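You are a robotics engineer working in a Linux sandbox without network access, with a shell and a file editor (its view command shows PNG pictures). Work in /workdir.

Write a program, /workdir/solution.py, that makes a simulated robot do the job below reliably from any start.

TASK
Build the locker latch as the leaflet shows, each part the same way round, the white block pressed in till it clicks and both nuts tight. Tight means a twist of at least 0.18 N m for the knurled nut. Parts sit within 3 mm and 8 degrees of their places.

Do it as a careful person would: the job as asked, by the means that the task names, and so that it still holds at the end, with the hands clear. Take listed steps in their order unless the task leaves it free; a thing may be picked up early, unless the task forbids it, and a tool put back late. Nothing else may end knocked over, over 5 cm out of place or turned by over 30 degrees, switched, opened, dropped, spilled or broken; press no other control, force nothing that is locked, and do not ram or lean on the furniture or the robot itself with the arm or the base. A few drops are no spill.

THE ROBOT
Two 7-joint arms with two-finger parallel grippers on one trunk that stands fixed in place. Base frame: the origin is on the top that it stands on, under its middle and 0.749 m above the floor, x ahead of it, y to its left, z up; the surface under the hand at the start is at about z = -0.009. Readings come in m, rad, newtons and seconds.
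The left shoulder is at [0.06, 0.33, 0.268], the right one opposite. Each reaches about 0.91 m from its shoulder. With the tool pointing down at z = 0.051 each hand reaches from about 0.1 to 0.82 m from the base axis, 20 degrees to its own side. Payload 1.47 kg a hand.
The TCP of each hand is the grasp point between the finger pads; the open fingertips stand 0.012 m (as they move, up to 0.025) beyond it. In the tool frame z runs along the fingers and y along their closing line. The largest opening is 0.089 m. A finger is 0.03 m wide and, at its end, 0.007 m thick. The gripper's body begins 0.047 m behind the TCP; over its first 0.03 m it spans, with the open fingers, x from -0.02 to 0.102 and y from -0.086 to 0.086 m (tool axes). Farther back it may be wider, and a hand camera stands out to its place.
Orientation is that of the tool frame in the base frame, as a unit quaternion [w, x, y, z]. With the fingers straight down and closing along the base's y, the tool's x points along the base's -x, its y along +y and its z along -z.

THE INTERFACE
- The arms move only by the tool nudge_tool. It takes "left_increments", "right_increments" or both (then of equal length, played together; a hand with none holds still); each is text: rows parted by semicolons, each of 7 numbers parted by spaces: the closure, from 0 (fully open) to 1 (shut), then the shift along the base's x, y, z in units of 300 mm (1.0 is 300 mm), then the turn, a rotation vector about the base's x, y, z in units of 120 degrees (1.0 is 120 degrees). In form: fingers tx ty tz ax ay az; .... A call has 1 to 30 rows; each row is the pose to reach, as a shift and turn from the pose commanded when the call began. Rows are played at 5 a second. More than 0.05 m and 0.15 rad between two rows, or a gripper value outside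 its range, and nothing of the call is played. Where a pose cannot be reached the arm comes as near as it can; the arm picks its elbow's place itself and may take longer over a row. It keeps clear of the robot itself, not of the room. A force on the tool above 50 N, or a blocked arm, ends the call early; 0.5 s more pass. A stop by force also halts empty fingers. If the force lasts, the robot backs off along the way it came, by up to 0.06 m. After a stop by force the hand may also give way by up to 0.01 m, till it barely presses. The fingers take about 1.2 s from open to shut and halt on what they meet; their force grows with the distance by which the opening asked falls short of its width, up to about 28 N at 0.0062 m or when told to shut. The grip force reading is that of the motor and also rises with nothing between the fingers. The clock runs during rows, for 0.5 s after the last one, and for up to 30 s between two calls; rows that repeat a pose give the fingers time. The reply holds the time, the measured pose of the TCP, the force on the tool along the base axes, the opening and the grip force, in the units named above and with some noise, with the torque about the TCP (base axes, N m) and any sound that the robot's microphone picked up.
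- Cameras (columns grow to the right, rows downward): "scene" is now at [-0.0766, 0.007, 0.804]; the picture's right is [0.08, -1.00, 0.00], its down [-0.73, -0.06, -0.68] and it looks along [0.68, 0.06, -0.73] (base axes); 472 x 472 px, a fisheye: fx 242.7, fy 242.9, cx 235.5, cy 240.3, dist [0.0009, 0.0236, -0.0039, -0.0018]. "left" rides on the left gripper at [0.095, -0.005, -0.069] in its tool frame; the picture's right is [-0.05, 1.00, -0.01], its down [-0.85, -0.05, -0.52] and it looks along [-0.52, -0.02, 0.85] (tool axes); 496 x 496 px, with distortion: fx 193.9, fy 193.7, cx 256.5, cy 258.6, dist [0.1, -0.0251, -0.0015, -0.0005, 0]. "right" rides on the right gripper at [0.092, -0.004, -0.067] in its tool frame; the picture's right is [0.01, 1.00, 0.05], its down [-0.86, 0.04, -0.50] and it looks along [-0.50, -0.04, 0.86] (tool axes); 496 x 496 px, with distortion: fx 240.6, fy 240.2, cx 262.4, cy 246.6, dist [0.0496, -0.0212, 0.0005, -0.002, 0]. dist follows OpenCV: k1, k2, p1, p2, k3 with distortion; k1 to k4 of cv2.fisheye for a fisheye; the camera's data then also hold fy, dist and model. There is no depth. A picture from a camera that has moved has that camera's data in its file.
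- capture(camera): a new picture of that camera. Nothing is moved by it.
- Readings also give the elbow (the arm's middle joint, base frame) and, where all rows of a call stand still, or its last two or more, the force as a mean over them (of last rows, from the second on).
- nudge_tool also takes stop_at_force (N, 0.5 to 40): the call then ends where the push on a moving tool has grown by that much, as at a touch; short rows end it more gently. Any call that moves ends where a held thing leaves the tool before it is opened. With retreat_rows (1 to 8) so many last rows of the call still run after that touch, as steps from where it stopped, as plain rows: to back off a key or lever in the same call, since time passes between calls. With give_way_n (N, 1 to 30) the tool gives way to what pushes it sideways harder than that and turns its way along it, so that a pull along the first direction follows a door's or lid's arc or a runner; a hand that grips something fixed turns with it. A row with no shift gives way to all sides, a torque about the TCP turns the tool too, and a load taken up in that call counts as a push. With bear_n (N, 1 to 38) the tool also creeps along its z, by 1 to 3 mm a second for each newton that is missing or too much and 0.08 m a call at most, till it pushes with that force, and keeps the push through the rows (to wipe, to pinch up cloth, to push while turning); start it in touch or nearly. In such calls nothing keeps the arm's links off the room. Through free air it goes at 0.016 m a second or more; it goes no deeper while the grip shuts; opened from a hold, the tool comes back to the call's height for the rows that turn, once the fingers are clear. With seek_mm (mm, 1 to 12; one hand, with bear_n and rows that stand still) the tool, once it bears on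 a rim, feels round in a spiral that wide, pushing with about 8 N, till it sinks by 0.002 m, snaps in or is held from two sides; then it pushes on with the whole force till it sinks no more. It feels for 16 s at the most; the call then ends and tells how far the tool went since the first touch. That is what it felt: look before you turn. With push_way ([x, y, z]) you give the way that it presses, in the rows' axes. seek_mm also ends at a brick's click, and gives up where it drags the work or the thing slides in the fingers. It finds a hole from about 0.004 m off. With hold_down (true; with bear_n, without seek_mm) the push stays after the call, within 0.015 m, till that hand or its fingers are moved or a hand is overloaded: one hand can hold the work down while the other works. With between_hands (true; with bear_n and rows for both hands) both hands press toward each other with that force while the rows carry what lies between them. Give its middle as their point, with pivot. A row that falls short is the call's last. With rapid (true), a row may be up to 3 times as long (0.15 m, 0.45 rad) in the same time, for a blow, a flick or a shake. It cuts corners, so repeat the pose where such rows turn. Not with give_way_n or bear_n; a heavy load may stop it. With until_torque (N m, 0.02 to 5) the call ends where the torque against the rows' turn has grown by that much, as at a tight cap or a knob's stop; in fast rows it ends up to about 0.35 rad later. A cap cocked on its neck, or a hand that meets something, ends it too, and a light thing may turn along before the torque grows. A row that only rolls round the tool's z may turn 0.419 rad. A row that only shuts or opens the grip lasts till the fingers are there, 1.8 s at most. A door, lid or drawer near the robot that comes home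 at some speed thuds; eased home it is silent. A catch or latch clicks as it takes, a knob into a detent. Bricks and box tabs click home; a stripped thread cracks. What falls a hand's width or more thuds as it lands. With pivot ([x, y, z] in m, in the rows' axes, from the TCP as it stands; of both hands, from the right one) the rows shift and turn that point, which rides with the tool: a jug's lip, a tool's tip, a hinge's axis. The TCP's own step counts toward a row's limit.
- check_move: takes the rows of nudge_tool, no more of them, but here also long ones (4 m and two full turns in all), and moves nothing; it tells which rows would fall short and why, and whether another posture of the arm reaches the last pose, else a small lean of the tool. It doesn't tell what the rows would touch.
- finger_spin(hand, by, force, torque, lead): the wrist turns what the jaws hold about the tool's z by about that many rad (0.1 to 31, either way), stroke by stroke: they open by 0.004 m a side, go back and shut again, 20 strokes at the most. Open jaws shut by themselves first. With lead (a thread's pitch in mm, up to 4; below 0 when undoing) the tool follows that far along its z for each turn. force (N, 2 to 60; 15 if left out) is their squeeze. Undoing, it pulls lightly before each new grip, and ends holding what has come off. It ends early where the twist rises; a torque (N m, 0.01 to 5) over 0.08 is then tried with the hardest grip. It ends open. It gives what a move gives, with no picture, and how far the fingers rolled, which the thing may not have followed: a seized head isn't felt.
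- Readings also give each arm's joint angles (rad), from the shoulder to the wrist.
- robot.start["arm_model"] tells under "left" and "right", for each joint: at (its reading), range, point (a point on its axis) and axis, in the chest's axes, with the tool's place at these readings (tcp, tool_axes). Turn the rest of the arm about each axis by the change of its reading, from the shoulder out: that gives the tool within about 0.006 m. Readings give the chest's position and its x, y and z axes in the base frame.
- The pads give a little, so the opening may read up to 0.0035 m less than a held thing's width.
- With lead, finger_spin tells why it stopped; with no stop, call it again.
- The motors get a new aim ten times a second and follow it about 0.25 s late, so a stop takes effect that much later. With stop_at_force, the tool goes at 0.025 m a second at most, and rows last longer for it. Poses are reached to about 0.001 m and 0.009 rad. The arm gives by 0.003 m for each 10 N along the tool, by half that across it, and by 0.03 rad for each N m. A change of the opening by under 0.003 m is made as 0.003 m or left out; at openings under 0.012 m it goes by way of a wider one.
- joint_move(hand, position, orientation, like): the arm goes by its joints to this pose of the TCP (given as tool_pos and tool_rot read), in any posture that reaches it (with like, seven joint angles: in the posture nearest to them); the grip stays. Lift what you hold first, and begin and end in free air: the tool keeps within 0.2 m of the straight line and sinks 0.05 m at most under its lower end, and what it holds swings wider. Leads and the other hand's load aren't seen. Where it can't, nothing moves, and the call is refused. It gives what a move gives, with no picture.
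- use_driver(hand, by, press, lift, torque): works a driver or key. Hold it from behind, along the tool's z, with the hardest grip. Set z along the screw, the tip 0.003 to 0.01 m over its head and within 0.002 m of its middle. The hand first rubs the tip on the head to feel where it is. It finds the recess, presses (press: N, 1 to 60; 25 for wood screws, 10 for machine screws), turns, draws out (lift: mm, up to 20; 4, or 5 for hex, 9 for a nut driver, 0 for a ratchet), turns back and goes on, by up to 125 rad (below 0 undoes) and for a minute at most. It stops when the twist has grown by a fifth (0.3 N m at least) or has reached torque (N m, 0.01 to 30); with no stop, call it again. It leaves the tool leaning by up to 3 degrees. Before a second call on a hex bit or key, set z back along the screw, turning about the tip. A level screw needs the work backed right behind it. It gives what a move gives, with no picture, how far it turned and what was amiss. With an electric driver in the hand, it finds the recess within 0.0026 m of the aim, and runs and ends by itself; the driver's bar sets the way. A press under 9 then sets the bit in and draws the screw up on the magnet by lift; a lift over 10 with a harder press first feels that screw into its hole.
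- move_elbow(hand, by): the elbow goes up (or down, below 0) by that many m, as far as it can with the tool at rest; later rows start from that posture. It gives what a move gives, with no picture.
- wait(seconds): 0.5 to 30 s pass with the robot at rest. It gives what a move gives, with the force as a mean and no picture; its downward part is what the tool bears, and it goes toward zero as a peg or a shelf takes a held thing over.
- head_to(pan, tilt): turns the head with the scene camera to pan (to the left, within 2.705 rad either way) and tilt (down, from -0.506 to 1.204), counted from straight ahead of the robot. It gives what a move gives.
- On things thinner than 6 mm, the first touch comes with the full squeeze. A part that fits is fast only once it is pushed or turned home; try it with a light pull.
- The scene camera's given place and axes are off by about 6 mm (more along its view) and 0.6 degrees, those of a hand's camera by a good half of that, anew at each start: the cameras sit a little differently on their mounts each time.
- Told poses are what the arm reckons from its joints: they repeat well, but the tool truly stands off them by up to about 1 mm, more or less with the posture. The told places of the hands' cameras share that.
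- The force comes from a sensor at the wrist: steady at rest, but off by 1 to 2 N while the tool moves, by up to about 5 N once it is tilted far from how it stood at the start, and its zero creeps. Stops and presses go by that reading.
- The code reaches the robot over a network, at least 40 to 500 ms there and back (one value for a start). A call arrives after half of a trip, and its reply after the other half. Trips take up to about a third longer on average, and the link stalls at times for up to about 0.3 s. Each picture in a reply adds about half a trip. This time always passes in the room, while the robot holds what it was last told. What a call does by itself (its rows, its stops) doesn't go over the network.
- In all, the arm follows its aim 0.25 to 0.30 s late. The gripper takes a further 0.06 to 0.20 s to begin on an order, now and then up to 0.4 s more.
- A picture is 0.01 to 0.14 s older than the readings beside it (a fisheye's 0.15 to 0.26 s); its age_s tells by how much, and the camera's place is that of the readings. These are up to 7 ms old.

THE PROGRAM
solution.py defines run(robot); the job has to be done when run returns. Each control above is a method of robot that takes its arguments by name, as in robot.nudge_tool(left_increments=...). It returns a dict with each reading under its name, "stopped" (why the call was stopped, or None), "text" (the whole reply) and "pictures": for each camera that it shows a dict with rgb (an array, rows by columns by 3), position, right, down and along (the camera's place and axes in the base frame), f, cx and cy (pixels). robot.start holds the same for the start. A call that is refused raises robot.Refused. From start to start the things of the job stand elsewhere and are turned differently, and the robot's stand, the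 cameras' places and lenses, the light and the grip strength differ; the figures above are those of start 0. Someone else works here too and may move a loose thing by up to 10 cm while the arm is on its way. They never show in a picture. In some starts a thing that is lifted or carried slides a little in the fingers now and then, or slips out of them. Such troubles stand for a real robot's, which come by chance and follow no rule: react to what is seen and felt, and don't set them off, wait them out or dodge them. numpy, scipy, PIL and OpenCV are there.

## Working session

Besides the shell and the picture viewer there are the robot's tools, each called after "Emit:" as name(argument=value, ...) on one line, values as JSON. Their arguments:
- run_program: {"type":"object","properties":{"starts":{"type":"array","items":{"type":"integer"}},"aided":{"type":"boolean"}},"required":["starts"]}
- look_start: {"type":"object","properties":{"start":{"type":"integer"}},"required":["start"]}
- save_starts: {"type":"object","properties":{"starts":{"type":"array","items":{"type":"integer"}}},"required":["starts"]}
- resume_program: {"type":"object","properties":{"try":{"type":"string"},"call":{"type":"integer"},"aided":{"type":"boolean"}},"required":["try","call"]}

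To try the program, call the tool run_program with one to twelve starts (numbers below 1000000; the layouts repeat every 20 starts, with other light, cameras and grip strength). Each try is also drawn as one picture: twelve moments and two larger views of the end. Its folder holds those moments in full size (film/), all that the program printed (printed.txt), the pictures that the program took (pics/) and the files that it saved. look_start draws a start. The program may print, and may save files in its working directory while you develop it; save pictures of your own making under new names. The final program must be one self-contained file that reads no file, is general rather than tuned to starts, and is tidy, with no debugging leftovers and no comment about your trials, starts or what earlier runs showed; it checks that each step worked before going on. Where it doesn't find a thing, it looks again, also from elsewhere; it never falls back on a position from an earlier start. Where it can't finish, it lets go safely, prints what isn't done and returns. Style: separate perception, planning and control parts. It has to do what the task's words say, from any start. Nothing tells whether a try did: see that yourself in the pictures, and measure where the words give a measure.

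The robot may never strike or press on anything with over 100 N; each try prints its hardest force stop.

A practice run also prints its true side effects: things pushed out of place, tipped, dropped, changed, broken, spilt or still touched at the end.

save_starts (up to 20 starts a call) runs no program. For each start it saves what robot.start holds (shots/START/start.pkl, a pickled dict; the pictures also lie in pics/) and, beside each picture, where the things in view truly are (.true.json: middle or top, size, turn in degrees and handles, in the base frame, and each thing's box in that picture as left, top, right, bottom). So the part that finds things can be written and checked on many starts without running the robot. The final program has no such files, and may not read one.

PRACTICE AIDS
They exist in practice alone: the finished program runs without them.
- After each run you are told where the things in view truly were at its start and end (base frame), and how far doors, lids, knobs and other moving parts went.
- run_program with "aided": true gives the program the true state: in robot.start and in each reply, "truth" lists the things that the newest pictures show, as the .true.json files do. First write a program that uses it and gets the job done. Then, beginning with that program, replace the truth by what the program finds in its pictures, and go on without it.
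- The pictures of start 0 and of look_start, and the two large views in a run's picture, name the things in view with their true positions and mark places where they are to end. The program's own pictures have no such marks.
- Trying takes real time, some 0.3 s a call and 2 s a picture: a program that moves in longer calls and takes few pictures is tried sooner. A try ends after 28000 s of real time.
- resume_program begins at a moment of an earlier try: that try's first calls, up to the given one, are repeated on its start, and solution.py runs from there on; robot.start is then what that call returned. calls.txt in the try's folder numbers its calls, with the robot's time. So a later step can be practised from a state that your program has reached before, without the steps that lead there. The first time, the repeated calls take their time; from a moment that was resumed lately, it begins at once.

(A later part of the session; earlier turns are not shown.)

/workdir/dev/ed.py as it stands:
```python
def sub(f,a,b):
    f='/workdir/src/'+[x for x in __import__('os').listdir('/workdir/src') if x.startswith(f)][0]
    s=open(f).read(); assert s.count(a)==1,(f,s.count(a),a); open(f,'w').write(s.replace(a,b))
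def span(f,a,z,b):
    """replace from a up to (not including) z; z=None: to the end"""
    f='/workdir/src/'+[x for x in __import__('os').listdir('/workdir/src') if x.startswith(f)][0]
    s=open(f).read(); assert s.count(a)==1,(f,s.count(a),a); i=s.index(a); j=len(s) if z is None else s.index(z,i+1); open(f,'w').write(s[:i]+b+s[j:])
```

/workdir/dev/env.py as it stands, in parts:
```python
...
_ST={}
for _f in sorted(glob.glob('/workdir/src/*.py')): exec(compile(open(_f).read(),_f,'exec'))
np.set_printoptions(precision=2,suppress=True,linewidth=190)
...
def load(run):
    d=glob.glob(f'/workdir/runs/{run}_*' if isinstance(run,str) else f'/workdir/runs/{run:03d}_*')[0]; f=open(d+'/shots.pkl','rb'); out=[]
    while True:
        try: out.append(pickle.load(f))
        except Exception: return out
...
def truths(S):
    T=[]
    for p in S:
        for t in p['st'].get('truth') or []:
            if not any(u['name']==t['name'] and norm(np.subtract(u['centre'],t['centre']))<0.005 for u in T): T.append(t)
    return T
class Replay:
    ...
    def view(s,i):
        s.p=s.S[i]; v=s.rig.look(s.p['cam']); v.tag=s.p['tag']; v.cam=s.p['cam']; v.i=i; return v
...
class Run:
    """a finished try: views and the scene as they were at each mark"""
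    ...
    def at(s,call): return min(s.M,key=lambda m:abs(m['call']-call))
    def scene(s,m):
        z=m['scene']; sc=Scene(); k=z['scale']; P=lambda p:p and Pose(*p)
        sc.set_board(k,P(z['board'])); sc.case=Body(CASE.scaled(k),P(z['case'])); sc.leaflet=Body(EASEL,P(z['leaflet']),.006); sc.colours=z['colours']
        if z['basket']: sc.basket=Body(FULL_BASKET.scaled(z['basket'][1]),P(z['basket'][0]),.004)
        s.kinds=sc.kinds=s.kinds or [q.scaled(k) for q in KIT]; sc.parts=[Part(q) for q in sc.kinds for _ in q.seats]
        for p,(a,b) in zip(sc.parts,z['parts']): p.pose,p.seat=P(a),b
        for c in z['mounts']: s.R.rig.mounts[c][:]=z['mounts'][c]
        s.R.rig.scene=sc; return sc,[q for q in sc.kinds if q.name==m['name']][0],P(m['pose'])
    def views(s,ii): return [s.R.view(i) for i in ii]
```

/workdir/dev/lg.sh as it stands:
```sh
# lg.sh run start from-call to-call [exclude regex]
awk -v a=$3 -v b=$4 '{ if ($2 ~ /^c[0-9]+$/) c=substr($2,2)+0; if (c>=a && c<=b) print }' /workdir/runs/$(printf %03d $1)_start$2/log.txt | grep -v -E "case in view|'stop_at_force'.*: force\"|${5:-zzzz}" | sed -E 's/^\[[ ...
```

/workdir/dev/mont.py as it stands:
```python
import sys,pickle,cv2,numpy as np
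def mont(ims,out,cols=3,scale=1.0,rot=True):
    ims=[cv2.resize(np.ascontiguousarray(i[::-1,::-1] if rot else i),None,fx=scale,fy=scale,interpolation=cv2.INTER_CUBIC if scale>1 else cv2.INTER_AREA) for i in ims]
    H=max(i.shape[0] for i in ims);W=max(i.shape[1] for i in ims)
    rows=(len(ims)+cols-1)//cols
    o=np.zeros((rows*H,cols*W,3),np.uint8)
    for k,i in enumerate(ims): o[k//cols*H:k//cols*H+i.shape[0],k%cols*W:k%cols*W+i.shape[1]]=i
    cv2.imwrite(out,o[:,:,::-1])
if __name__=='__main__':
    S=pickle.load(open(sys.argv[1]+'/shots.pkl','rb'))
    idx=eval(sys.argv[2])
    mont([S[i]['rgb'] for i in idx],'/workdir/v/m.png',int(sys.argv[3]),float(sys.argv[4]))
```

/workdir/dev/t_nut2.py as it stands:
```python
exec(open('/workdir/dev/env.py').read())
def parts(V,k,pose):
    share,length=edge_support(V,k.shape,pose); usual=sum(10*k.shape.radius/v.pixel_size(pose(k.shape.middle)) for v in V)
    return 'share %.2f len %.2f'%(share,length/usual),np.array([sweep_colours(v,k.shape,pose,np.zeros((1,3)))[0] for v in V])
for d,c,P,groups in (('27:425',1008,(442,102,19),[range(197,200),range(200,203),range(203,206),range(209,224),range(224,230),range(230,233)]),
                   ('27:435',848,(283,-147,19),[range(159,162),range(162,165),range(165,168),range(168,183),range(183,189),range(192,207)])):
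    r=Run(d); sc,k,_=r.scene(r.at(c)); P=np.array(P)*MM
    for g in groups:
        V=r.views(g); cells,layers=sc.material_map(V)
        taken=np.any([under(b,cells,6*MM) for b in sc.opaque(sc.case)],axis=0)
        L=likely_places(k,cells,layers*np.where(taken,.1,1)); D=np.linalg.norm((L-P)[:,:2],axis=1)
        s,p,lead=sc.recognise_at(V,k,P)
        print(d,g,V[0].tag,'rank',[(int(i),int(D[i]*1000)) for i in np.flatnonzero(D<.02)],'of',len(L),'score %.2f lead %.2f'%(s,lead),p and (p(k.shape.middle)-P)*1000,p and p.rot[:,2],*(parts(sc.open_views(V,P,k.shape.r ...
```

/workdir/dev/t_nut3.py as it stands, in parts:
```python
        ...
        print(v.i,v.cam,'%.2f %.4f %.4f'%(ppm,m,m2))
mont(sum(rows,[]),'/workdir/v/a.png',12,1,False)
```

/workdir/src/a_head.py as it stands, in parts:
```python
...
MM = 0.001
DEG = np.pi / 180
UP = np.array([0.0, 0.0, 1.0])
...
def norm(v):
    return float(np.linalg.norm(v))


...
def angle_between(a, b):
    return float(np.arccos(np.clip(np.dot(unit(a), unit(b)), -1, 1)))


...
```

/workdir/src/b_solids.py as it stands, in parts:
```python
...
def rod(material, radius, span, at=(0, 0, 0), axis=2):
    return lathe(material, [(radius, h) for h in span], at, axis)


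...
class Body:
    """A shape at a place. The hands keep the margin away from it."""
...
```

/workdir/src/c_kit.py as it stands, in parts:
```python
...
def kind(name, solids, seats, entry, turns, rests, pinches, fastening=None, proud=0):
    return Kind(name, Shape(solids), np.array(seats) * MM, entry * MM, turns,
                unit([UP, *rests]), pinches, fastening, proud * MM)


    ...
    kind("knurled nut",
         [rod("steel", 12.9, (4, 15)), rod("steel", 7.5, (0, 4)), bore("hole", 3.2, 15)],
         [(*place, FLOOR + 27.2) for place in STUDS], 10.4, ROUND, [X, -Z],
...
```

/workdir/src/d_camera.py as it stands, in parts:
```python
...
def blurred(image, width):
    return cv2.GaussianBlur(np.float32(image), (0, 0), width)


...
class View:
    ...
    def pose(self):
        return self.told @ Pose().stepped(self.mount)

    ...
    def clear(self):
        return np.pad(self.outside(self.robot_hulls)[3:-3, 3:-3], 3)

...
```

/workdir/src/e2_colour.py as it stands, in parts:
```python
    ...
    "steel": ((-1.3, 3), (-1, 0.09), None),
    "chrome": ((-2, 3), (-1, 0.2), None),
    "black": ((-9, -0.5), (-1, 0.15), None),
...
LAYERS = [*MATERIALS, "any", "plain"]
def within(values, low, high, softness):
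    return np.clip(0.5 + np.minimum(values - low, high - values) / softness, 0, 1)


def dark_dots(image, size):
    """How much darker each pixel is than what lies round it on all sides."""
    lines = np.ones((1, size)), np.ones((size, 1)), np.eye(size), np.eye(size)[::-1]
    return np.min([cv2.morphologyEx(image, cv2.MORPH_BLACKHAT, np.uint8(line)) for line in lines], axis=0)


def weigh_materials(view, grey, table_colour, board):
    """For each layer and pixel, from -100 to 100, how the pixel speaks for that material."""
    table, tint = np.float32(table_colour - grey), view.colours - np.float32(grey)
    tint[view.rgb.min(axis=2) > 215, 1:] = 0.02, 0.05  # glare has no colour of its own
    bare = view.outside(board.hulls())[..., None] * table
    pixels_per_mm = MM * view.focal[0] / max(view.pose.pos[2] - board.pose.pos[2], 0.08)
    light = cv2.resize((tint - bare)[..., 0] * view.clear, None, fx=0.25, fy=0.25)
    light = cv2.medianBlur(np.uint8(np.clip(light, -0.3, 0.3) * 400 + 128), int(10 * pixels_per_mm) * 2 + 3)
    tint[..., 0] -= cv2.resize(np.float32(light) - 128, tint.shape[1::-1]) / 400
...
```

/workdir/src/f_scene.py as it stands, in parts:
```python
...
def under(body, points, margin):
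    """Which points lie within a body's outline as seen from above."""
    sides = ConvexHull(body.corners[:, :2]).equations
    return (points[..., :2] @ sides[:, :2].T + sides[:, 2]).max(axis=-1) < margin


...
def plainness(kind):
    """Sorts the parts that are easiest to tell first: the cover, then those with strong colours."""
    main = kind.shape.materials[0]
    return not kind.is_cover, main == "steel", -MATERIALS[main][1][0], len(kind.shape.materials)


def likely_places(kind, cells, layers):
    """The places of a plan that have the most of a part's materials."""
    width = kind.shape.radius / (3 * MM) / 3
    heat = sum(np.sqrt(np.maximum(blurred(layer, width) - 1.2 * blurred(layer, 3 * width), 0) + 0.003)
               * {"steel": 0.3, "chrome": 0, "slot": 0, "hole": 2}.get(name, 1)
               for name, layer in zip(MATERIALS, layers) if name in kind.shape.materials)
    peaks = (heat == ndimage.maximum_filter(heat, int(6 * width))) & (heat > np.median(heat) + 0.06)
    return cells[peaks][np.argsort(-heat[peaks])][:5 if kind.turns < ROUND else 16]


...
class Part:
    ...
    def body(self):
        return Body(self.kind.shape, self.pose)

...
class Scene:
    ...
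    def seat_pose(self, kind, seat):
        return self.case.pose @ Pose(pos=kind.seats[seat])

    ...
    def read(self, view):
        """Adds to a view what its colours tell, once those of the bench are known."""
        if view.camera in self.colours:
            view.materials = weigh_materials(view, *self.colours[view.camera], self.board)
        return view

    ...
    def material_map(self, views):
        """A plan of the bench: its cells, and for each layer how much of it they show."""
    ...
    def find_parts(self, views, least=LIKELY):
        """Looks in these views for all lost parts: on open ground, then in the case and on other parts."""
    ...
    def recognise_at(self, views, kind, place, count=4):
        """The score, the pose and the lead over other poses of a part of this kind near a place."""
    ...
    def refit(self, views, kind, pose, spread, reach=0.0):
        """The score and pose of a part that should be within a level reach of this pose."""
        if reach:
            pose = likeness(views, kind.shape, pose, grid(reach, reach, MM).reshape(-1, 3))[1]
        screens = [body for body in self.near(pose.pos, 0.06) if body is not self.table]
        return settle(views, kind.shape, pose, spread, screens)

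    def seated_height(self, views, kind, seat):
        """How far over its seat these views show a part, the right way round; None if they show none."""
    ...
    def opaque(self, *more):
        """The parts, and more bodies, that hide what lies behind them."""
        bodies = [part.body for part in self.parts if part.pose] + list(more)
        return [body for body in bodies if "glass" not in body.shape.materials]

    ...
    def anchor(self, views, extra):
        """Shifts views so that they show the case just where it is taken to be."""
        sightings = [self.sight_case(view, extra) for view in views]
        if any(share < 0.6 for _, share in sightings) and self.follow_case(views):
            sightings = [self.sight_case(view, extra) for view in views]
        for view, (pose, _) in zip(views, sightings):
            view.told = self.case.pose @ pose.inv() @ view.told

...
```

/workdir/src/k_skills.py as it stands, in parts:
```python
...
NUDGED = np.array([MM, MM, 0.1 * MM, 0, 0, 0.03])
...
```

```bash
cd /workdir; export OMP_NUM_THREADS=1 OPENBLAS_NUM_THREADS=1; sed -i "s#glob.glob('/workdir/src/\*.py')#glob.glob(os.environ.get('SRC','/workdir/src')+'/*.py')#" dev/env.py; python3 - <<'E'
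exec(open('/workdir/dev/ed.py').read())
sub('c_','[rod("steel", 12.9, (4, 15)), rod("steel", 7.5, (0, 4))','[rod("knurl", 12.9, (4, 15)), rod("knurl", 7.5, (0, 4))')
sub('e2','''    "chrome": ((-2''','''    "knurl": ((-1.3, 3), (-1, 0.09), None),
    "chrome": ((-2''')
sub('e2','''def weigh_materials(''','''def roughness(image, clear):
    """From 0 to 1, how much more fine detail than the picture's grain lies all round each pixel."""
    detail = cv2.erode(blurred(np.abs(image - blurred(image, 1.2)), 1.5), np.ones((3, 3)))
    grain = np.median(detail[clear > 0]) + 0.002
    return within(detail, 1.6 * grain, 9, grain)


def weigh_materials(''')
sub('e2','''- 0.6}
''','''- 0.6}
    signs["knurl"] = np.maximum(signs["steel"], 0.6 * roughness(brightness, view.clear))
''')
sub('f_','main == "steel"','main == "knurl"')
sub('f_','{"steel": 0.3, "chrome"','{"steel": 0.3, "knurl": 0.8, "chrome"')
E
cat > dev/t_nut4.py <<'E'
"""t_nut4.py out RUNs: rescoring of all nut sightings"""
exec(open('/workdir/dev/env.py').read())
cv2.setNumThreads(1)
LOG=[]
def note(*a): LOG.append(a)
out=[]
for d in sorted(sum((glob.glob('/workdir/runs/%03d_*'%int(a)) for a in sys.argv[2:]),[])):
    r=Run(d)
    for m in r.M:
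        if m['name']!='knurled nut' or m['what']=='load' or not m['pose']: continue
        sc,k,p=r.scene(m); V=r.views(m['shots']); c=p(k.shape.middle); T=[t for t in truths([r.S[i] for i in m['shots']][::-1]) if t['name']==k.name and norm(c-t['centre'])<.015]
        tilt=T[0]['tilt'] if T else None; lead=0
        if m['what']=='inspect': s,q,lead=sc.recognise_at(V,k,c,len(V))
        elif m['what']=='hover': s,q=sc.refit(V,k,p,NUDGED,3*MM)
        else:
            seat=int(np.argmin([norm(sc.seat_pose(k,i).pos-p.pos) for i in (0,1)])); sc.anchor(V,Body(k.shape,sc.seat_pose(k,seat))); LOG.clear(); h=sc.seated_height(V,k,seat); s=LOG[-1][2]; lead=(s-LOG[-1][3]) if h is not None else -9; q=p
        out.append((d[14:],m['call'],m['what'],tilt,s,lead,angle_between(q.rot[:,2],UP)/DEG,norm(q(k.shape.middle)-T[0]['centre'])*1000 if T else 0))
    del r
pickle.dump(out,open('/workdir/v/%s.pkl'%sys.argv[1],'wb'))
for w in ('inspect','hover','check'):
    for name,f in (('upright',lambda t:t is not None and t<10),('tipped',lambda t:t is not None and t>=10),('false',lambda t:t is None)):
        o=[x for x in out if x[2]==w and f(x[3])]
        if o: print(w,name,len(o),'score',np.quantile([x[4] for x in o],[0,.1,.5,.9,1]),'lead',np.quantile([x[5] for x in o],[0,.1,.5,1]),*(() if name=='false' else ('tilterr',np.sort([abs(x[6]-x[3]) for x in o])[-3:],'err',np.sort([x[7] for x in o])[-2:])))
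E
(SRC=/workdir/old/src_run27 python3 dev/t_nut4.py n0 23 24 27 > v/n0.txt 2>&1 &  time python3 dev/t_nut4.py n1 23 24 27 > v/n1.txt 2>&1; wait); cat v/n0.txt; echo; cat v/n1.txt; python3 dev/t_nut2.py
```

```text
inspect upright 59 score [0.85 0.96 1.14 1.34 1.44] lead [0.47 0.63 0.78 0.94] tilterr [0.03 0.04 0.05] err [1.71 1.82]
inspect tipped 15 score [0.34 0.37 0.44 1.09 1.28] lead [0.   0.   0.   1.12] tilterr [0.17 1.1  1.5 ] err [1.31 1.83]
inspect false 11 score [0.21 0.23 0.37 0.43 0.44] lead [0.   0.   0.   0.39]
hover upright 65 score [0.48 0.74 1.07 1.24 1.37] lead [0. 0. 0. 0.] tilterr [0.03 0.03 0.04] err [1.69 1.88]
hover tipped 4 score [0.45 0.53 0.99 1.31 1.33] lead [0. 0. 0. 0.] tilterr [ 35.99 106.76 127.97] err [0.94 9.78]
check upright 57 score [0.52 0.66 0.89 1.07 1.21] lead [0.52 0.66 0.89 1.21] tilterr [2.13 2.49 2.79] err [2.17 3.15]
check false 2 score [-0.06 -0.05 -0.04 -0.03 -0.03] lead [-9. -9. -9. -9.]

inspect upright 59 score [0.89 0.97 1.12 1.28 1.32] lead [0.29 0.37 0.45 0.58] tilterr [0.03 0.04 0.04] err [1.74 1.83]
inspect tipped 15 score [0.9  0.92 0.96 1.15 1.19] lead [0.33 0.34 0.39 0.45] tilterr [0.25 0.64 0.84] err [1.28 1.38]
inspect false 11 score [0.19 0.21 0.3  0.37 0.38] lead [0. 0. 0. 0.]
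hover upright 65 score [0.59 0.87 1.15 1.32 1.42] lead [0. 0. 0. 0.] tilterr [0.03 0.03 0.04] err [1.74 1.85]
hover tipped 4 score [0.39 0.45 0.71 1.02 1.1 ] lead [0. 0. 0. 0.] tilterr [ 35.99 106.76 127.97] err [1.69 8.87]
check upright 57 score [0.55 0.75 1.   1.23 1.31] lead [0.22 0.26 0.4  0.75] tilterr [2.13 2.49 2.79] err [2.17 3.15]
check false 2 score [-0.02 -0.01  0.01  0.04  0.04] lead [-9. -9. -9. -9.]
27:425 range(197, 200) close rank [(3, 5)] of 16 score 0.96 lead 0.40 [ 0.28 -0.29  0.15] [-1. -0.  0.] share 0.59 len 0.82 [0.36 0.45 0.47]
27:425 range(200, 203) close rank [(1, 7)] of 16 score 0.90 lead 0.25 [ 0.13 -0.53  0.44] [-1.    0.01  0.  ] share 0.65 len 0.78 [0.18 0.49 0.3 ]
27:425 range(203, 206) close rank [(6, 7)] of 16 score 0.47 lead 0.00 [-1.46 -2.41 -5.33] [-0. -0.  1.] share 0.41 len 0.78 [ 0.14 -0.03  0.08]
27:425 range(209, 224) survey rank [(12, 8)] of 16 score 0.81 lead 0.24 [ 0.18 -0.26 -0.3 ] [-1.    0.02  0.  ] share 0.63 len 0.70 [0.41 0.14 0.18 0.44]
27:425 range(224, 230) close rank [(0, 8)] of 16 score 0.93 lead 0.30 [-0.15  0.09 -0.5 ] [-1.   -0.01 -0.  ] share 0.69 len 0.86 [0.4  0.51 0.31 0.08]
27:425 range(230, 233) close rank [(0, 5)] of 16 score 0.92 lead 0.40 [ 0.45 -0.24 -0.41] [-1.   -0.01  0.  ] share 0.64 len 0.77 [0.35 0.44 0.36]
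27:435 range(159, 162) close rank [(0, 7)] of 16 score 0.99 lead 0.23 [ 0.54  0.18 -0.59] [ 0.98 -0.21  0.  ] share 0.70 len 0.93 [0.36 0.29 0.35]
27:435 range(162, 165) close rank [(3, 5)] of 16 score 0.85 lead 0.24 [ 0.27  0.03 -0.45] [ 0.98 -0.22  0.  ] share 0.67 len 0.82 [0.38 0.19 0.2 ]
27:435 range(165, 168) close rank [(9, 12)] of 16 score 0.87 lead 0.28 [ 0.24  0.14 -0.59] [ 0.98 -0.22  0.  ] share 0.66 len 0.80 [0.29 0.07 0.48]
27:435 range(168, 183) survey rank [(9, 4)] of 16 score 0.81 lead 0.25 [-0.2   0.7   0.47] [ 0.98 -0.2  -0.  ] share 0.57 len 0.74 [0.44 0.17 0.28 0.37]
27:435 range(183, 189) close rank [(3, 4)] of 16 score 0.80 lead 0.25 [-0.14 -0.35 -0.47] [ 0.98 -0.2   0.  ] share 0.60 len 0.74 [0.14 0.39 0.35 0.23]
27:435 range(192, 207) survey rank [(7, 3)] of 16 score 0.84 lead 0.22 [-0.07  0.43  0.63] [ 0.97 -0.23 -0.  ] share 0.60 len 0.76 [0.27 0.44 0.19 0.14]
real	2m31.923s
user	4m35.924s
sys	0m5.218s
```

```bash
cd /workdir; export OMP_NUM_THREADS=1 OPENBLAS_NUM_THREADS=1; python3 - <<'E'
import pickle
for x in pickle.load(open('/workdir/v/n1.pkl','rb')):
    if x[3] is not None and (x[3]>10 or x[4]<.7): print(*[round(float(a),2) if isinstance(a,float) else a for a in x])
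E
cat > dev/t_nut5.py <<'E'
exec(open('/workdir/dev/env.py').read())
ims=[]
for d,c,P,groups in (('27:425',1008,(442,102,19),[range(209,224)]),('27:435',848,(283,-147,19),[range(165,168),range(168,183),range(192,207)])):
    r=Run(d); sc,k,_=r.scene(r.at(c)); P=np.array(P)*MM
    for g in groups:
        V=r.views(g); cells,layers=sc.material_map(V)
        taken=np.any([under(b,cells,6*MM) for b in sc.opaque(sc.case)],axis=0); layers=layers*np.where(taken,.1,1)
        L=likely_places(k,cells,layers); D=np.linalg.norm((L-P)[:,:2],axis=1)
        im=cv2.resize(np.uint8(np.clip(np.dstack([layers[LAYERS.index('knurl')]*500,layers[LAYERS.index('knurl')]*500+layers[LAYERS.index('hole')]*1500,layers[LAYERS.index('knurl')]*500]),0,255)),None,fx=1.8,fy=1.8)
        for i,l in enumerate(L):
            y,x=np.unravel_index(np.linalg.norm(cells-l,axis=2).argmin(),cells.shape[:2]); cv2.putText(im,str(i),(int(x*1.8)+5,int(y*1.8)),0,.4,(255,0,0) if D[i]>.02 else (255,255,0),1)
        ims.append(im)
cv2.imwrite('/workdir/v/a.png',np.vstack([np.hstack(ims[:2]),np.hstack(ims[2:])])[...,::-1])
E
python3 dev/t_nut5.py
```

```text
023_start325 972 inspect 36 1.19 0.45 36.21 0.42
023_start325 981 hover 36 0.39 0 0.01 8.87
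023_start332 872 hover 0 0.59 0 0.0 0.67
024_start402 887 check 0 0.64 0.43 0.81 0.43
024_start408 1057 hover 0 0.62 0 0.01 0.91
027_start418 800 inspect 26 1.18 0.33 26.25 0.65
027_start418 808 hover 26 0.59 0 153.97 1.58
027_start418 829 inspect 90 0.96 0.34 89.99 1.28
027_start418 1056 inspect 90 1.01 0.35 90.01 1.38
027_start418 1066 inspect 90 1.01 0.33 89.99 1.05
027_start418 1074 hover 90 1.1 0 90.0 0.96
027_start425 951 inspect 36 1.11 0.45 36.84 0.7
027_start425 973 inspect 36 1.07 0.4 36.64 0.71
027_start425 978 hover 36 0.83 0 142.76 1.69
027_start425 999 inspect 90 0.96 0.4 89.96 0.47
027_start425 1008 inspect 90 0.93 0.36 89.93 0.63
027_start425 1116 inspect 90 0.92 0.4 89.98 0.65
027_start425 1126 inspect 90 0.91 0.34 89.93 0.38
027_start425 1225 inspect 90 0.92 0.43 89.97 0.48
027_start425 1235 inspect 90 0.9 0.39 89.94 0.56
027_start425 1297 inspect 90 0.96 0.41 89.99 0.74
027_start425 1309 inspect 90 0.97 0.36 89.96 0.56
027_start427 834 hover 0 0.63 0 0.01 0.64
027_start427 873 check 0 0.55 0.36 2.49 1.97
```

View /workdir/v/a.png

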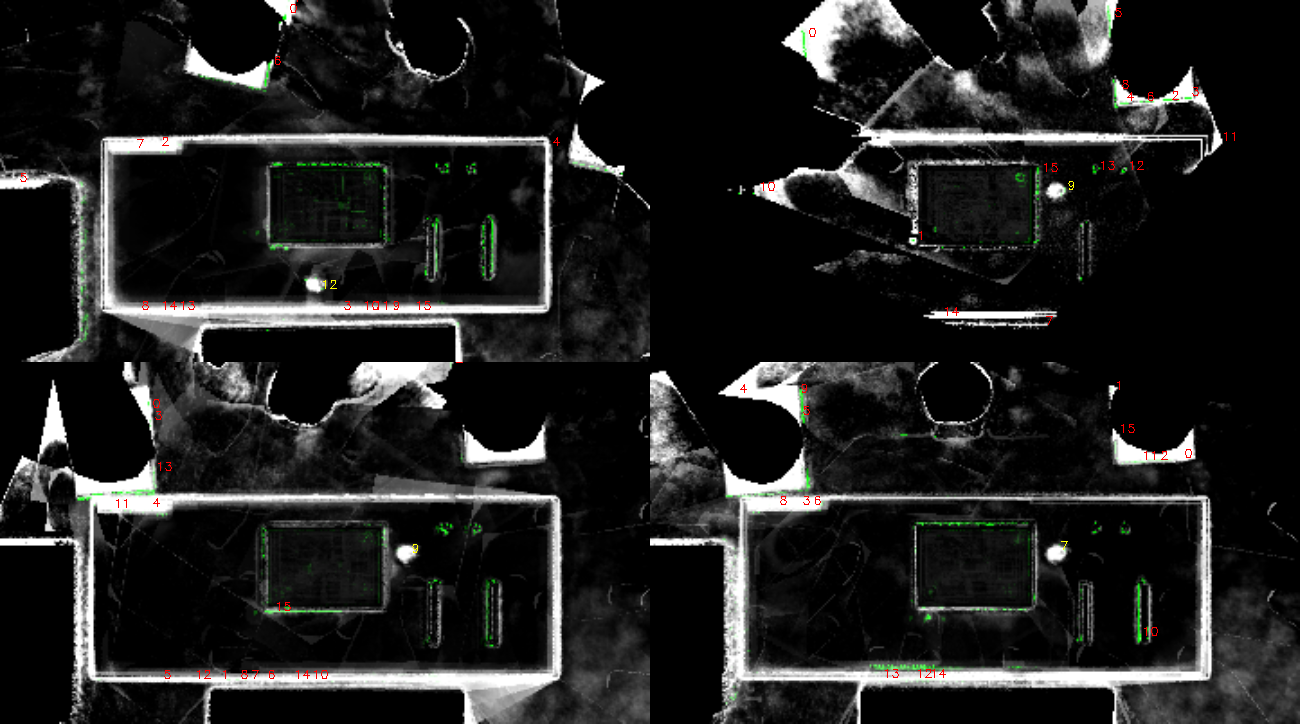

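```bash
cd /workdir; export OMP_NUM_THREADS=1 OPENBLAS_NUM_THREADS=1; python3 - <<'E'
exec(open('/workdir/dev/ed.py').read())
sub('f_','''    return cells[peaks][np.argsort(-heat[peaks])][''','''    prominence = dark_dots(-heat, int(6 * width) * 2 + 1) + 0.2 * heat
    return cells[peaks][np.argsort(-prominence[peaks])][''')
sub('f_','''that have the most of a part's materials."""''','''where a part's materials stand out most on all sides."""''')
E
python3 dev/t_nut2.py | cut -c1-100
cat > dev/t_surv.py <<'E'
"""t_surv.py dirs: first survey of runs, offline"""
exec(open('/workdir/dev/env.py').read())
cv2.setNumThreads(1)
LOG=[]
def note(*a): LOG.append(a)
for d in sys.argv[1:]:
    r=Run(d); sc,k,_=r.scene(r.M[0]); LOG.clear()
    for p in sc.parts: p.pose=None
    ii=[i for i in range(r.M[0]['shots'][0]) if r.S[i]['tag'] in ('calib','survey')]; V=r.views(ii); T=truths([r.S[i] for i in ii]); n=[0]
    old=sc.recognise_at
    def counted(*a): n[0]+=1; return old(*a)
    sc.recognise_at=counted; t=time.time(); sc.find_parts(V); bad=[]
    for p in sc.parts:
        c=[(norm(p.body.middle-u['centre']),u['tilt']) for u in T if u['name']==p.kind.name] if p.pose else []
        tl=p.pose and angle_between(p.pose.rot[:,2],UP)/DEG
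        if not c: bad.append('MISSING '+p.kind.name)
        elif min(c)[0]>.008 or (abs(tl-min(c)[1])>15 and p.kind.name!='spacer'): bad.append('%s %.0fmm %d/%d'%(p.kind.name,min(c)[0]*1000,tl,min(c)[1]))
    print(d[-12:],'%.0fs'%(time.time()-t),n,'nuts',[(round(float(a[3]),2),round(float(a[4]),2)) for a in LOG if len(a)==5 and a[1]=='knurled nut'],bad,flush=True); del r,V
E
(python3 dev/t_surv.py runs/027_* runs/023_start32[0135] > v/s1.txt 2>&1 & python3 dev/t_surv.py runs/024_* runs/023_start32[467] runs/023_start33* > v/s2.txt 2>&1; wait); cat v/s1.txt v/s2.txt
```

```text
27:425 range(197, 200) close rank [(0, 5)] of 16 score 0.96 lead 0.40 [ 0.28 -0.29  0.15] [-1. -0.  
27:425 range(200, 203) close rank [(0, 7)] of 16 score 0.90 lead 0.25 [ 0.13 -0.53  0.44] [-1.    0.
27:425 range(203, 206) close rank [(4, 7)] of 16 score 0.47 lead 0.00 [-1.46 -2.41 -5.33] [-0. -0.  
27:425 range(209, 224) survey rank [(1, 8)] of 16 score 0.81 lead 0.24 [ 0.18 -0.26 -0.3 ] [-1.    0
27:425 range(224, 230) close rank [(0, 8)] of 16 score 0.93 lead 0.30 [-0.15  0.09 -0.5 ] [-1.   -0.
27:425 range(230, 233) close rank [(0, 5)] of 16 score 0.92 lead 0.40 [ 0.45 -0.24 -0.41] [-1.   -0.
27:435 range(159, 162) close rank [(0, 7)] of 16 score 0.99 lead 0.23 [ 0.54  0.18 -0.59] [ 0.98 -0.
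27:435 range(162, 165) close rank [(2, 5)] of 16 score 0.85 lead 0.24 [ 0.27  0.03 -0.45] [ 0.98 -0.
27:435 range(165, 168) close rank [(4, 12)] of 16 score 0.87 lead 0.28 [ 0.24  0.14 -0.59] [ 0.98 -0
27:435 range(168, 183) survey rank [(2, 4)] of 16 score 0.81 lead 0.25 [-0.2   0.7   0.47] [ 0.98 -0
27:435 range(183, 189) close rank [(3, 4)] of 16 score 0.80 lead 0.25 [-0.14 -0.35 -0.47] [ 0.98 -0.
27:435 range(192, 207) survey rank [(1, 3)] of 16 score 0.84 lead 0.22 [-0.07  0.43  0.63] [ 0.97 -0
027_start418 23s [44] nuts [(0.92, 0.33)] ['MISSING knurled nut']
027_start420 31s [44] nuts [(0.99, 0.35), (0.78, 0.37), (0.46, 0.01)] []
027_start421 33s [44] nuts [(0.88, 0.31), (0.7, 0.3)] []
027_start423 26s [44] nuts [(0.95, 0.37), (0.71, 0.35)] []
027_start425 27s [44] nuts [(0.93, 0.29)] ['MISSING knurled nut']
027_start427 28s [45] nuts [(0.82, 0.27), (0.79, 0.22)] []
027_start428 28s [44] nuts [(0.94, 0.28), (0.73, 0.2)] []
027_start435 18s [16] nuts [(0.96, 0.36), (0.91, 0.44)] []
027_start437 30s [44] nuts [(0.65, 0.2), (0.84, 0.35), (0.76, 0.38)] []
023_start320 16s [15] nuts [(1.08, 0.45), (0.95, 0.32)] []
023_start321 19s [15] nuts [(1.11, 0.33), (1.05, 0.46)] []
023_start323 27s [44] nuts [(0.82, 0.29), (0.69, 0.27)] []
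023_start325 24s [44] nuts [(0.5, 0.09), (1.02, 0.35), (0.7, 0.22)] ['spacer 158mm 90/0', 'knurled nut 121mm 104/48']
024_start402 22s [22] nuts [(0.9, 0.25), (0.99, 0.38)] []
024_start408 28s [44] nuts [(0.95, 0.42), (0.83, 0.24)] []
024_start409 17s [16] nuts [(1.0, 0.34), (0.91, 0.33)] []
024_start410 21s [16] nuts [(0.96, 0.43), (0.9, 0.36)] []
024_start411 27s [45] nuts [(0.78, 0.33), (0.85, 0.28)] []
024_start414 28s [44] nuts [(0.85, 0.35), (0.7, 0.17)] []
024_start416 19s [17] nuts [(0.97, 0.34), (0.9, 0.22)] []
024_start417 30s [44] nuts [(0.82, 0.39), (0.78, 0.29), (0.46, 0.01)] []
024_start419 18s [16] nuts [(0.89, 0.31), (1.1, 0.43)] []
023_start324 31s [52] nuts [(0.99, 0.45), (0.83, 0.33)] []
023_start326 14s [16] nuts [(1.02, 0.45), (0.87, 0.39)] []
023_start327 28s [44] nuts [(0.82, 0.27), (0.78, 0.32)] []
023_start332 30s [44] nuts [(0.69, 0.19), (0.79, 0.47)] []
023_start333 18s [16] nuts [(0.94, 0.34), (0.95, 0.24)] []
```

```bash
cd /workdir; export OMP_NUM_THREADS=1 OPENBLAS_NUM_THREADS=1; export SRC=/workdir/old/src_run27; (python3 dev/t_surv.py runs/027_*  > v/s1.txt 2>&1 & python3 dev/t_surv.py runs/023_start32[357] runs/023_start332 runs/024_start41[147] > v/s2.txt 2>&1; wait); cat v/s1.txt v/s2.txt; W=230 bash dev/lg.sh 27 420 555 590; echo; W=330 bash dev/lg.sh 27 421 860 950 'swing|joint_move'
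```

```text
027_start418 16s [22] nuts [(1.02, 0.7), (0.96, 0.96)] []
027_start420 14s [15] nuts [(1.12, 0.6), (1.1, 0.52)] []
027_start421 18s [17] nuts [(1.18, 0.69), (1.17, 0.62)] []
027_start423 18s [16] nuts [(0.97, 0.59), (0.9, 0.49)] []
027_start425 24s [44] nuts [(0.98, 0.63)] ['MISSING knurled nut']
027_start427 21s [21] nuts [(0.97, 0.6), (0.99, 0.67)] []
027_start428 22s [44] nuts [(0.84, 0.38), (1.02, 0.68)] []
027_start435 16s [16] nuts [(0.98, 0.67), (0.88, 0.63)] []
027_start437 17s [16] nuts [(0.99, 0.99), (1.13, 0.58)] ['knurled nut 460mm 73/0']
023_start323 25s [44] nuts [(0.98, 0.53), (0.83, 0.47), (0.59, 0.59)] []
023_start325 22s [44] nuts [(1.12, 0.67), (0.75, 0.75), (0.67, 0.67), (0.54, 0.1)] ['spacer 158mm 90/0', 'knurled nut 128mm 89/48']
023_start327 18s [16] nuts [(0.97, 0.54), (1.05, 0.57)] []
023_start332 26s [44] nuts [(0.74, 0.46), (0.86, 0.53)] []
024_start411 17s [17] nuts [(0.92, 0.58), (0.86, 0.61)] []
024_start414 18s [16] nuts [(0.86, 0.63), (0.94, 0.45)] []
024_start417 26s [44] nuts [(0.95, 0.59), (0.81, 0.49)] []
c555 s119 touch [0.1 -0.73 4.56 -0.79 1.84 3.46] [-0.1 0. 0.3]
c556 s119 bear [308. 126.8 49.2] [-0.2 -1.8 2.5]
c557 s119 bear [308.3 126.4 49. ] [-1.1 -0.5 5.3]
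c558 s119 bear [308.5 126. 48.8] [-0.3 1.3 8.8]
c559 s119 bear [308.6 126. 48.6] [-1.7 1. 11.9]
c560 s119 bear [309. 125.9 48.2] [-2.6 1.5 14.7]
c561 s119 bear [309. 125.7 47.9] [-1.9 2.7 17.5]
c562 s119 bear [309.5 125.6 47.7] [-3.5 3.3 22.5]
c563 s119 bear [309.5 125.5 47.7] [-3.1 2.9 23.8]
c564 s119 bear [309.5 125.5 47.7] [-3. 2.7 23.7]
c565 s119 bear [309.6 125.2 47.7] [-2.5 1.3 25.5]
c566 s119 bear [309.6 125.2 47.7] [-4.3 2.9 29.6]
c567 s119 > nudge_tool {} {'stopped': 'stopped in row 8 (left hand): the held thing left the tool; the commanded pose is now the measured one', 'stopped in row 8 (left hand)': 'the held thing left the tool; the commanded pose is n
c567 s119 rock [307.3 126.5 47.1] [-1.8 0.7 4. ]
c568 s119 bear [307.3 126.4 47.1] [-1. 1.7 5.7]
c569 s119 bear [307.4 126.3 47. ] [-3.2 1.5 11. ]
c570 s119 bear [307.6 126.2 46.9] [-4.2 2.1 14.3]
c571 s119 bear [307.6 126.1 46.9] [-3.4 3.3 17.3]
c572 s119 bear [307.7 126. 46.8] [-4.7 2.4 19.4]
c573 s119 bear [307.9 126. 46.5] [-3.7 3.7 22.2]
c574 s119 bear [308. 125.7 46. ] [-4.5 3.9 24. ]
c575 s119 > nudge_tool {} {'stopped': 'stopped in row 2 (left hand): the force on the tool passed its limit at 50 N (the readings are from after the stop); the commanded pose is now the measured one', 'stops so far': '1, the harde
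c575 s119 bear [307.4 126.7 45.7] [-1.1 0.4 2.9]
c576 s119 > nudge_tool {} {'stops so far': '1, the hardest at 50 N'}
c576 s119 bear [307.6 126. 45.6] [-0.9 1.9 4.5]
c577 s119 > nudge_tool {} {'stops so far': '1, the hardest at 50 N'}
c577 s119 bear [307.8 125.8 45.5] [-2.3 1.6 7. ]
c578 s119 > nudge_tool {} {'stops so far': '1, the hardest at 50 N'}
c578 s119 bear [308. 125.7 45.5] [-3.6 2.5 11. ]
c579 s119 > nudge_tool {} {'stops so far': '1, the hardest at 50 N'}
c579 s119 bear [308. 125.6 45.4] [-4.1 2.8 16.2]
c580 s119 > nudge_tool {} {'stops so far': '1, the hardest at 50 N'}
c580 s119 bear [308.1 125.5 45.9] [-5. 3.8 19.6]
c581 s119 > nudge_tool {} {'stops so far': '1, the hardest at 50 N'}
c581 s119 bear [308.1 125.5 45.9] [-4. 5. 22.4]
c582 s119 > nudge_tool {} {'stops so far': '1, the hardest at 50 N'}
c582 s119 bear [308.1 125.5 45.9] [-5.2 3.5 24.7]
c583 s119 > nudge_tool {} {'stops so far': '1, the hardest at 50 N'}
c583 s119 bear [308.1 125.4 45.9] [-4.6 5. 27.3]
c584 s119 > nudge_tool {} {'stops so far': '1, the hardest at 50 N'}
c584 s119 bear [308.1 125.5 45.8] [-4.9 4.7 32.5]
c585 s119 > nudge_tool {} {'stops so far': '1, the hardest at 50 N'}
c585 s119 bear [308.2 125.3 45.8] [-6.2 5.5 35.9]
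c586 s119 > nudge_tool {} {'stops so far': '1, the hardest at 50 N'}
c586 s119 bear [308.2 125.4 45.8] [-5.7 4.4 37.7]
c587 s119 > nudge_tool {} {'stops so far': '1, the hardest at 50 N'}
c587 s119 bear [308.2 125.4 45.8] [-5.9 4.6 37.5]
c588 s119 > nudge_tool {} {'stops so far': '1, the hardest at 50 N'}
c588 s119 bear [307.9 125.7 45.8] [-5.8 4.1 39.5]
c588 s119 pressed [0.3 -1.43 0.96 -7.3 -33.63 1.63] [-5.8 4.1 39.5] [-5.85 5.57 -14.2 ]
c589 s119 > nudge_tool {} {'stops so far': '1, the hardest at 50 N'}
c590 s119 > nudge_tool {} {'stops so far': '1, the hardest at 50 N'}

c861 s168 case [0.99 0.24 0.21 2.53 -0.44 1. ] 0.7832
c861 s168 case [1.29 -0.11 -0.24 0.26 -0.53 -0.85] 0.7397
c861 s168 check latch cover 0.9064 0.4159 0.7473 [0.92 1.07 1.45 -15.34 -17.89 2.18]
c870 s171 inspect knurled nut [254.57 -121.32 9.56] 1.225 0.7899
c870 s171 transfer knurled nut seat left 0.4524 35.25 24.25 [-0. 0. 26.02] [-0. 0. -1.] [-0. 0. -1.]
c875 s172 hover 1.191 [0.19 0.06 -0.01 -0. -0. 0.71]
c877 s172 at grip [-0.46 -0.13 0.51 -1.83 -1. -2.1 ] [0.2 -0.2 0.2]
c878 s172 closed 24.1 24.25 [-6.9 3.9 2.2]
c879 s173 load [-0.68 -0.05 -0.01 2.79 -1.77 -0.04] 0.6851 144.1 24.1
c883 s174 load [-0.05 0.14 0.48 2.17 -1.7 -0.42] 0.5639 144.1 24.4
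c883 s174 case [3.43 -0.26 0.08 -0.36 0.74 0.76] 0.5419
c885 s174 lower [0.24 0.18 8.99 1.91 -5.91 6.39] [0.1 -0.1 0.6]
c886 s174 > nudge_tool {'bear_n': 10, 'seek_mm': 5, 'push_way': array([0, 0, -1])} {'stopped': 'stopped in row 2 (left hand): it sank and bears again, or is held from two sides; the commanded pose is now the measured one', 'the left tool went since the first touch': [-0.0027, 0.0015, -0.0034], 'stopped in row 2 (left hand)': 'it
c886 s174 sought [-2.34 1.31 5.28 -4.36 -2.3 -2.53] [0. -0.9 1. ]
c887 s174 > finger_spin {'hand': 'left', 'by': 25.0, 'force': 15.0, 'torque': 0.25, 'lead': 1.0} {'fingers rolled': 16.581, 'strokes': 6}
c888 s174 > finger_spin {'hand': 'left', 'by': 25.0, 'force': 15.0, 'torque': 0.25, 'lead': 1.0} {'stopped': 'the force on the tool passed its limit at 50 N (the readings are from after the stop); the commanded pose is now the measured one', 'stops so far': '1, the hardest at 50 N', 'fingers rolled': 13.509, 'strokes': 6}
c888 s174 spun [-0.48 1.25 -0.41] 24.4
c889 s174 > nudge_tool {} {'stops so far': '1, the hardest at 50 N'}
c890 s174 > nudge_tool {} {'stops so far': '1, the hardest at 50 N'}
c892 s174 > nudge_tool {} {'stops so far': '1, the hardest at 50 N'}
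c895 s175 > nudge_tool {} {'stops so far': '1, the hardest at 50 N'}
c896 s176 case [0.56 0.91 0.25 -0.58 -1.37 -1.08] 0.6622
c896 s176 case [0.51 1.19 0.62 1.58 0.1 -2.76] 0.6552
c896 s176 check knurled nut 0.7771 0 0.7787 [-0.14 0.34 1.37 3.51 -11.77 8.64]
c896 s176 transfer knurled nut seat left 0.2391 35.25 24.25 [-0. 0. 26.02] [-0. 0. -1.] [-0. 0. -1.]
c897 s176 > nudge_tool {} {'stops so far': '1, the hardest at 50 N'}
c899 s176 > nudge_tool {} {'stops so far': '1, the hardest at 50 N'}
c901 s177 hover 0.8208 [0.57 1.54 -0. 0. 0. 1.3 ]
c902 s177 > nudge_tool {'stop_at_force': 5} {'stops so far': '1, the hardest at 50 N'}
c903 s177 > nudge_tool {'stop_at_force': 5} {'stops so far': '1, the hardest at 50 N'}
c903 s177 at grip [0.48 0.23 0.25 -2.82 0.18 -0.98] [0.1 -0.1 -0.2]
c904 s177 > nudge_tool {} {'stops so far': '1, the hardest at 50 N'}
c904 s177 closed 24.1 24.25 [-2.1 0.2 -0.2]
c905 s177 > finger_spin {'hand': 'left', 'by': 25.0, 'force': 15.0, 'torque': 0.25, 'lead': 1.0} {'stopped': 'the twist at the wrist rose to the torque asked for', 'stops so far': '1, the hardest at 50 N', 'fingers rolled': 13.073, 'strokes': 6}
c905 s177 spun [0.21 0.02 -0.93] 35.9
c906 s177 > nudge_tool {} {'stops so far': '1, the hardest at 50 N'}
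c907 s177 > nudge_tool {} {'stops so far': '1, the hardest at 50 N'}
c909 s177 > nudge_tool {} {'stops so far': '1, the hardest at 50 N'}
c912 s178 > nudge_tool {} {'stops so far': '1, the hardest at 50 N'}
c913 s179 case [0.67 0.68 0.46 -0.07 -0.22 -2.19] 0.6122
c913 s179 case [0.67 1. 0.54 1.31 0.12 -3.36] 0.653
c913 s179 check knurled nut 0.8344 0 0.7833 [-0.04 0.39 -0.18 16.18 -18.56 -7.67]
c915 s179 > nudge_tool {} {'stops so far': '1, the hardest at 50 N'}
c918 s180 > nudge_tool {} {'stops so far': '1, the hardest at 50 N'}
c921 s181 > nudge_tool {} {'stops so far': '1, the hardest at 50 N'}
c922 s182 inspect knurled nut [130.7 -59.06 -2.29] 1.225 0.7532
c922 s182 transfer knurled nut seat left 0.5606 35.25 24.25 [-0. 0. 26.02] [0. 0. -1.] [0. 0. -1.]
c923 s182 > nudge_tool {} {'stops so far': '1, the hardest at 50 N'}
c925 s182 > nudge_tool {} {'stops so far': '1, the hardest at 50 N'}
c927 s183 hover 1.181 [0.01 -0.06 0.01 -0. 0. 1.13]
c928 s183 > nudge_tool {'stop_at_force': 5} {'stops so far': '1, the hardest at 50 N'}
c929 s183 > nudge_tool {'stop_at_force': 5} {'stops so far': '1, the hardest at 50 N'}
c929 s183 at grip [0.04 -0.01 -0.06 -2.54 3.61 -0.31] [-0.1 -0.1 0.1]
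c930 s183 > nudge_tool {} {'stops so far': '1, the hardest at 50 N'}
c930 s183 closed 24.4 24.25 [0.2 0.2 0.4]
c931 s184 load [0.35 -0.08 -0.04 -0.88 -1.46 0.05] 0.7637 142.3 24.4
c932 s184 > nudge_tool {'stop_at_force': 20} {'stops so far': '1, the hardest at 50 N'}
c934 s184 > nudge_tool {} {'stops so far': '1, the hardest at 50 N'}
c935 s185 load [0.06 -0.12 0.11 -0.91 6.36 -0.37] 0.7385 143.3 24.4
c935 s185 case [0.69 0.33 0.01 -0.14 0.17 0.98] 0.6105
c936 s185 > nudge_tool {'stop_at_force': 5} {'stops so far': '1, the hardest at 50 N'}
c937 s185 lower [-0.22 0.03 6.38 -0.58 2.79 -2.43] [-0.1 0.1 0.6]
c938 s185 > finger_spin {'hand': 'left', 'by': 25.0, 'force': 15.0, 'torque': 0.25, 'lead': 1.0} {'stops so far': '1, the hardest at 50 N', 'fingers rolled': 16.232, 'strokes': 6}
c939 s185 > finger_spin {'hand': 'left', 'by': 25.0, 'force': 15.0, 'torque': 0.25, 'lead': 1.0} {'stops so far': '1, the hardest at 50 N', 'fingers rolled': 15.708, 'strokes': 6}
c940 s185 > finger_spin {'hand': 'left', 'by': 25.0, 'force': 15.0, 'torque': 0.25, 'lead': 1.0} {'stopped': 'the twist at the wrist rose to the torque asked for', 'stops so far': '1, the hardest at 50 N', 'fingers rolled': 11.676, 'strokes': 6}
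c940 s185 spun [-0.1 0.05 -0.9 ] 35.9
c941 s185 > nudge_tool {} {'stops so far': '1, the hardest at 50 N'}
c942 s185 > nudge_tool {} {'stops so far': '1, the hardest at 50 N'}
c944 s185 > nudge_tool {} {'stops so far': '1, the hardest at 50 N'}
c947 s186 > nudge_tool {} {'stops so far': '1, the hardest at 50 N'}
c948 s187 case [0.56 0.31 -0.06 1.1 0.59 0.34] 0.6753
c948 s187 case [0.49 0.22 0.2 1.72 2.05 -0.46] 0.7428
c948 s187 check knurled nut 0.8943 0 0.8325 [-0.09 0.17 0.1 11.02 8.77 -9.57]
c950 s187 > nudge_tool {} {'stops so far': '1, the hardest at 50 N'}
```

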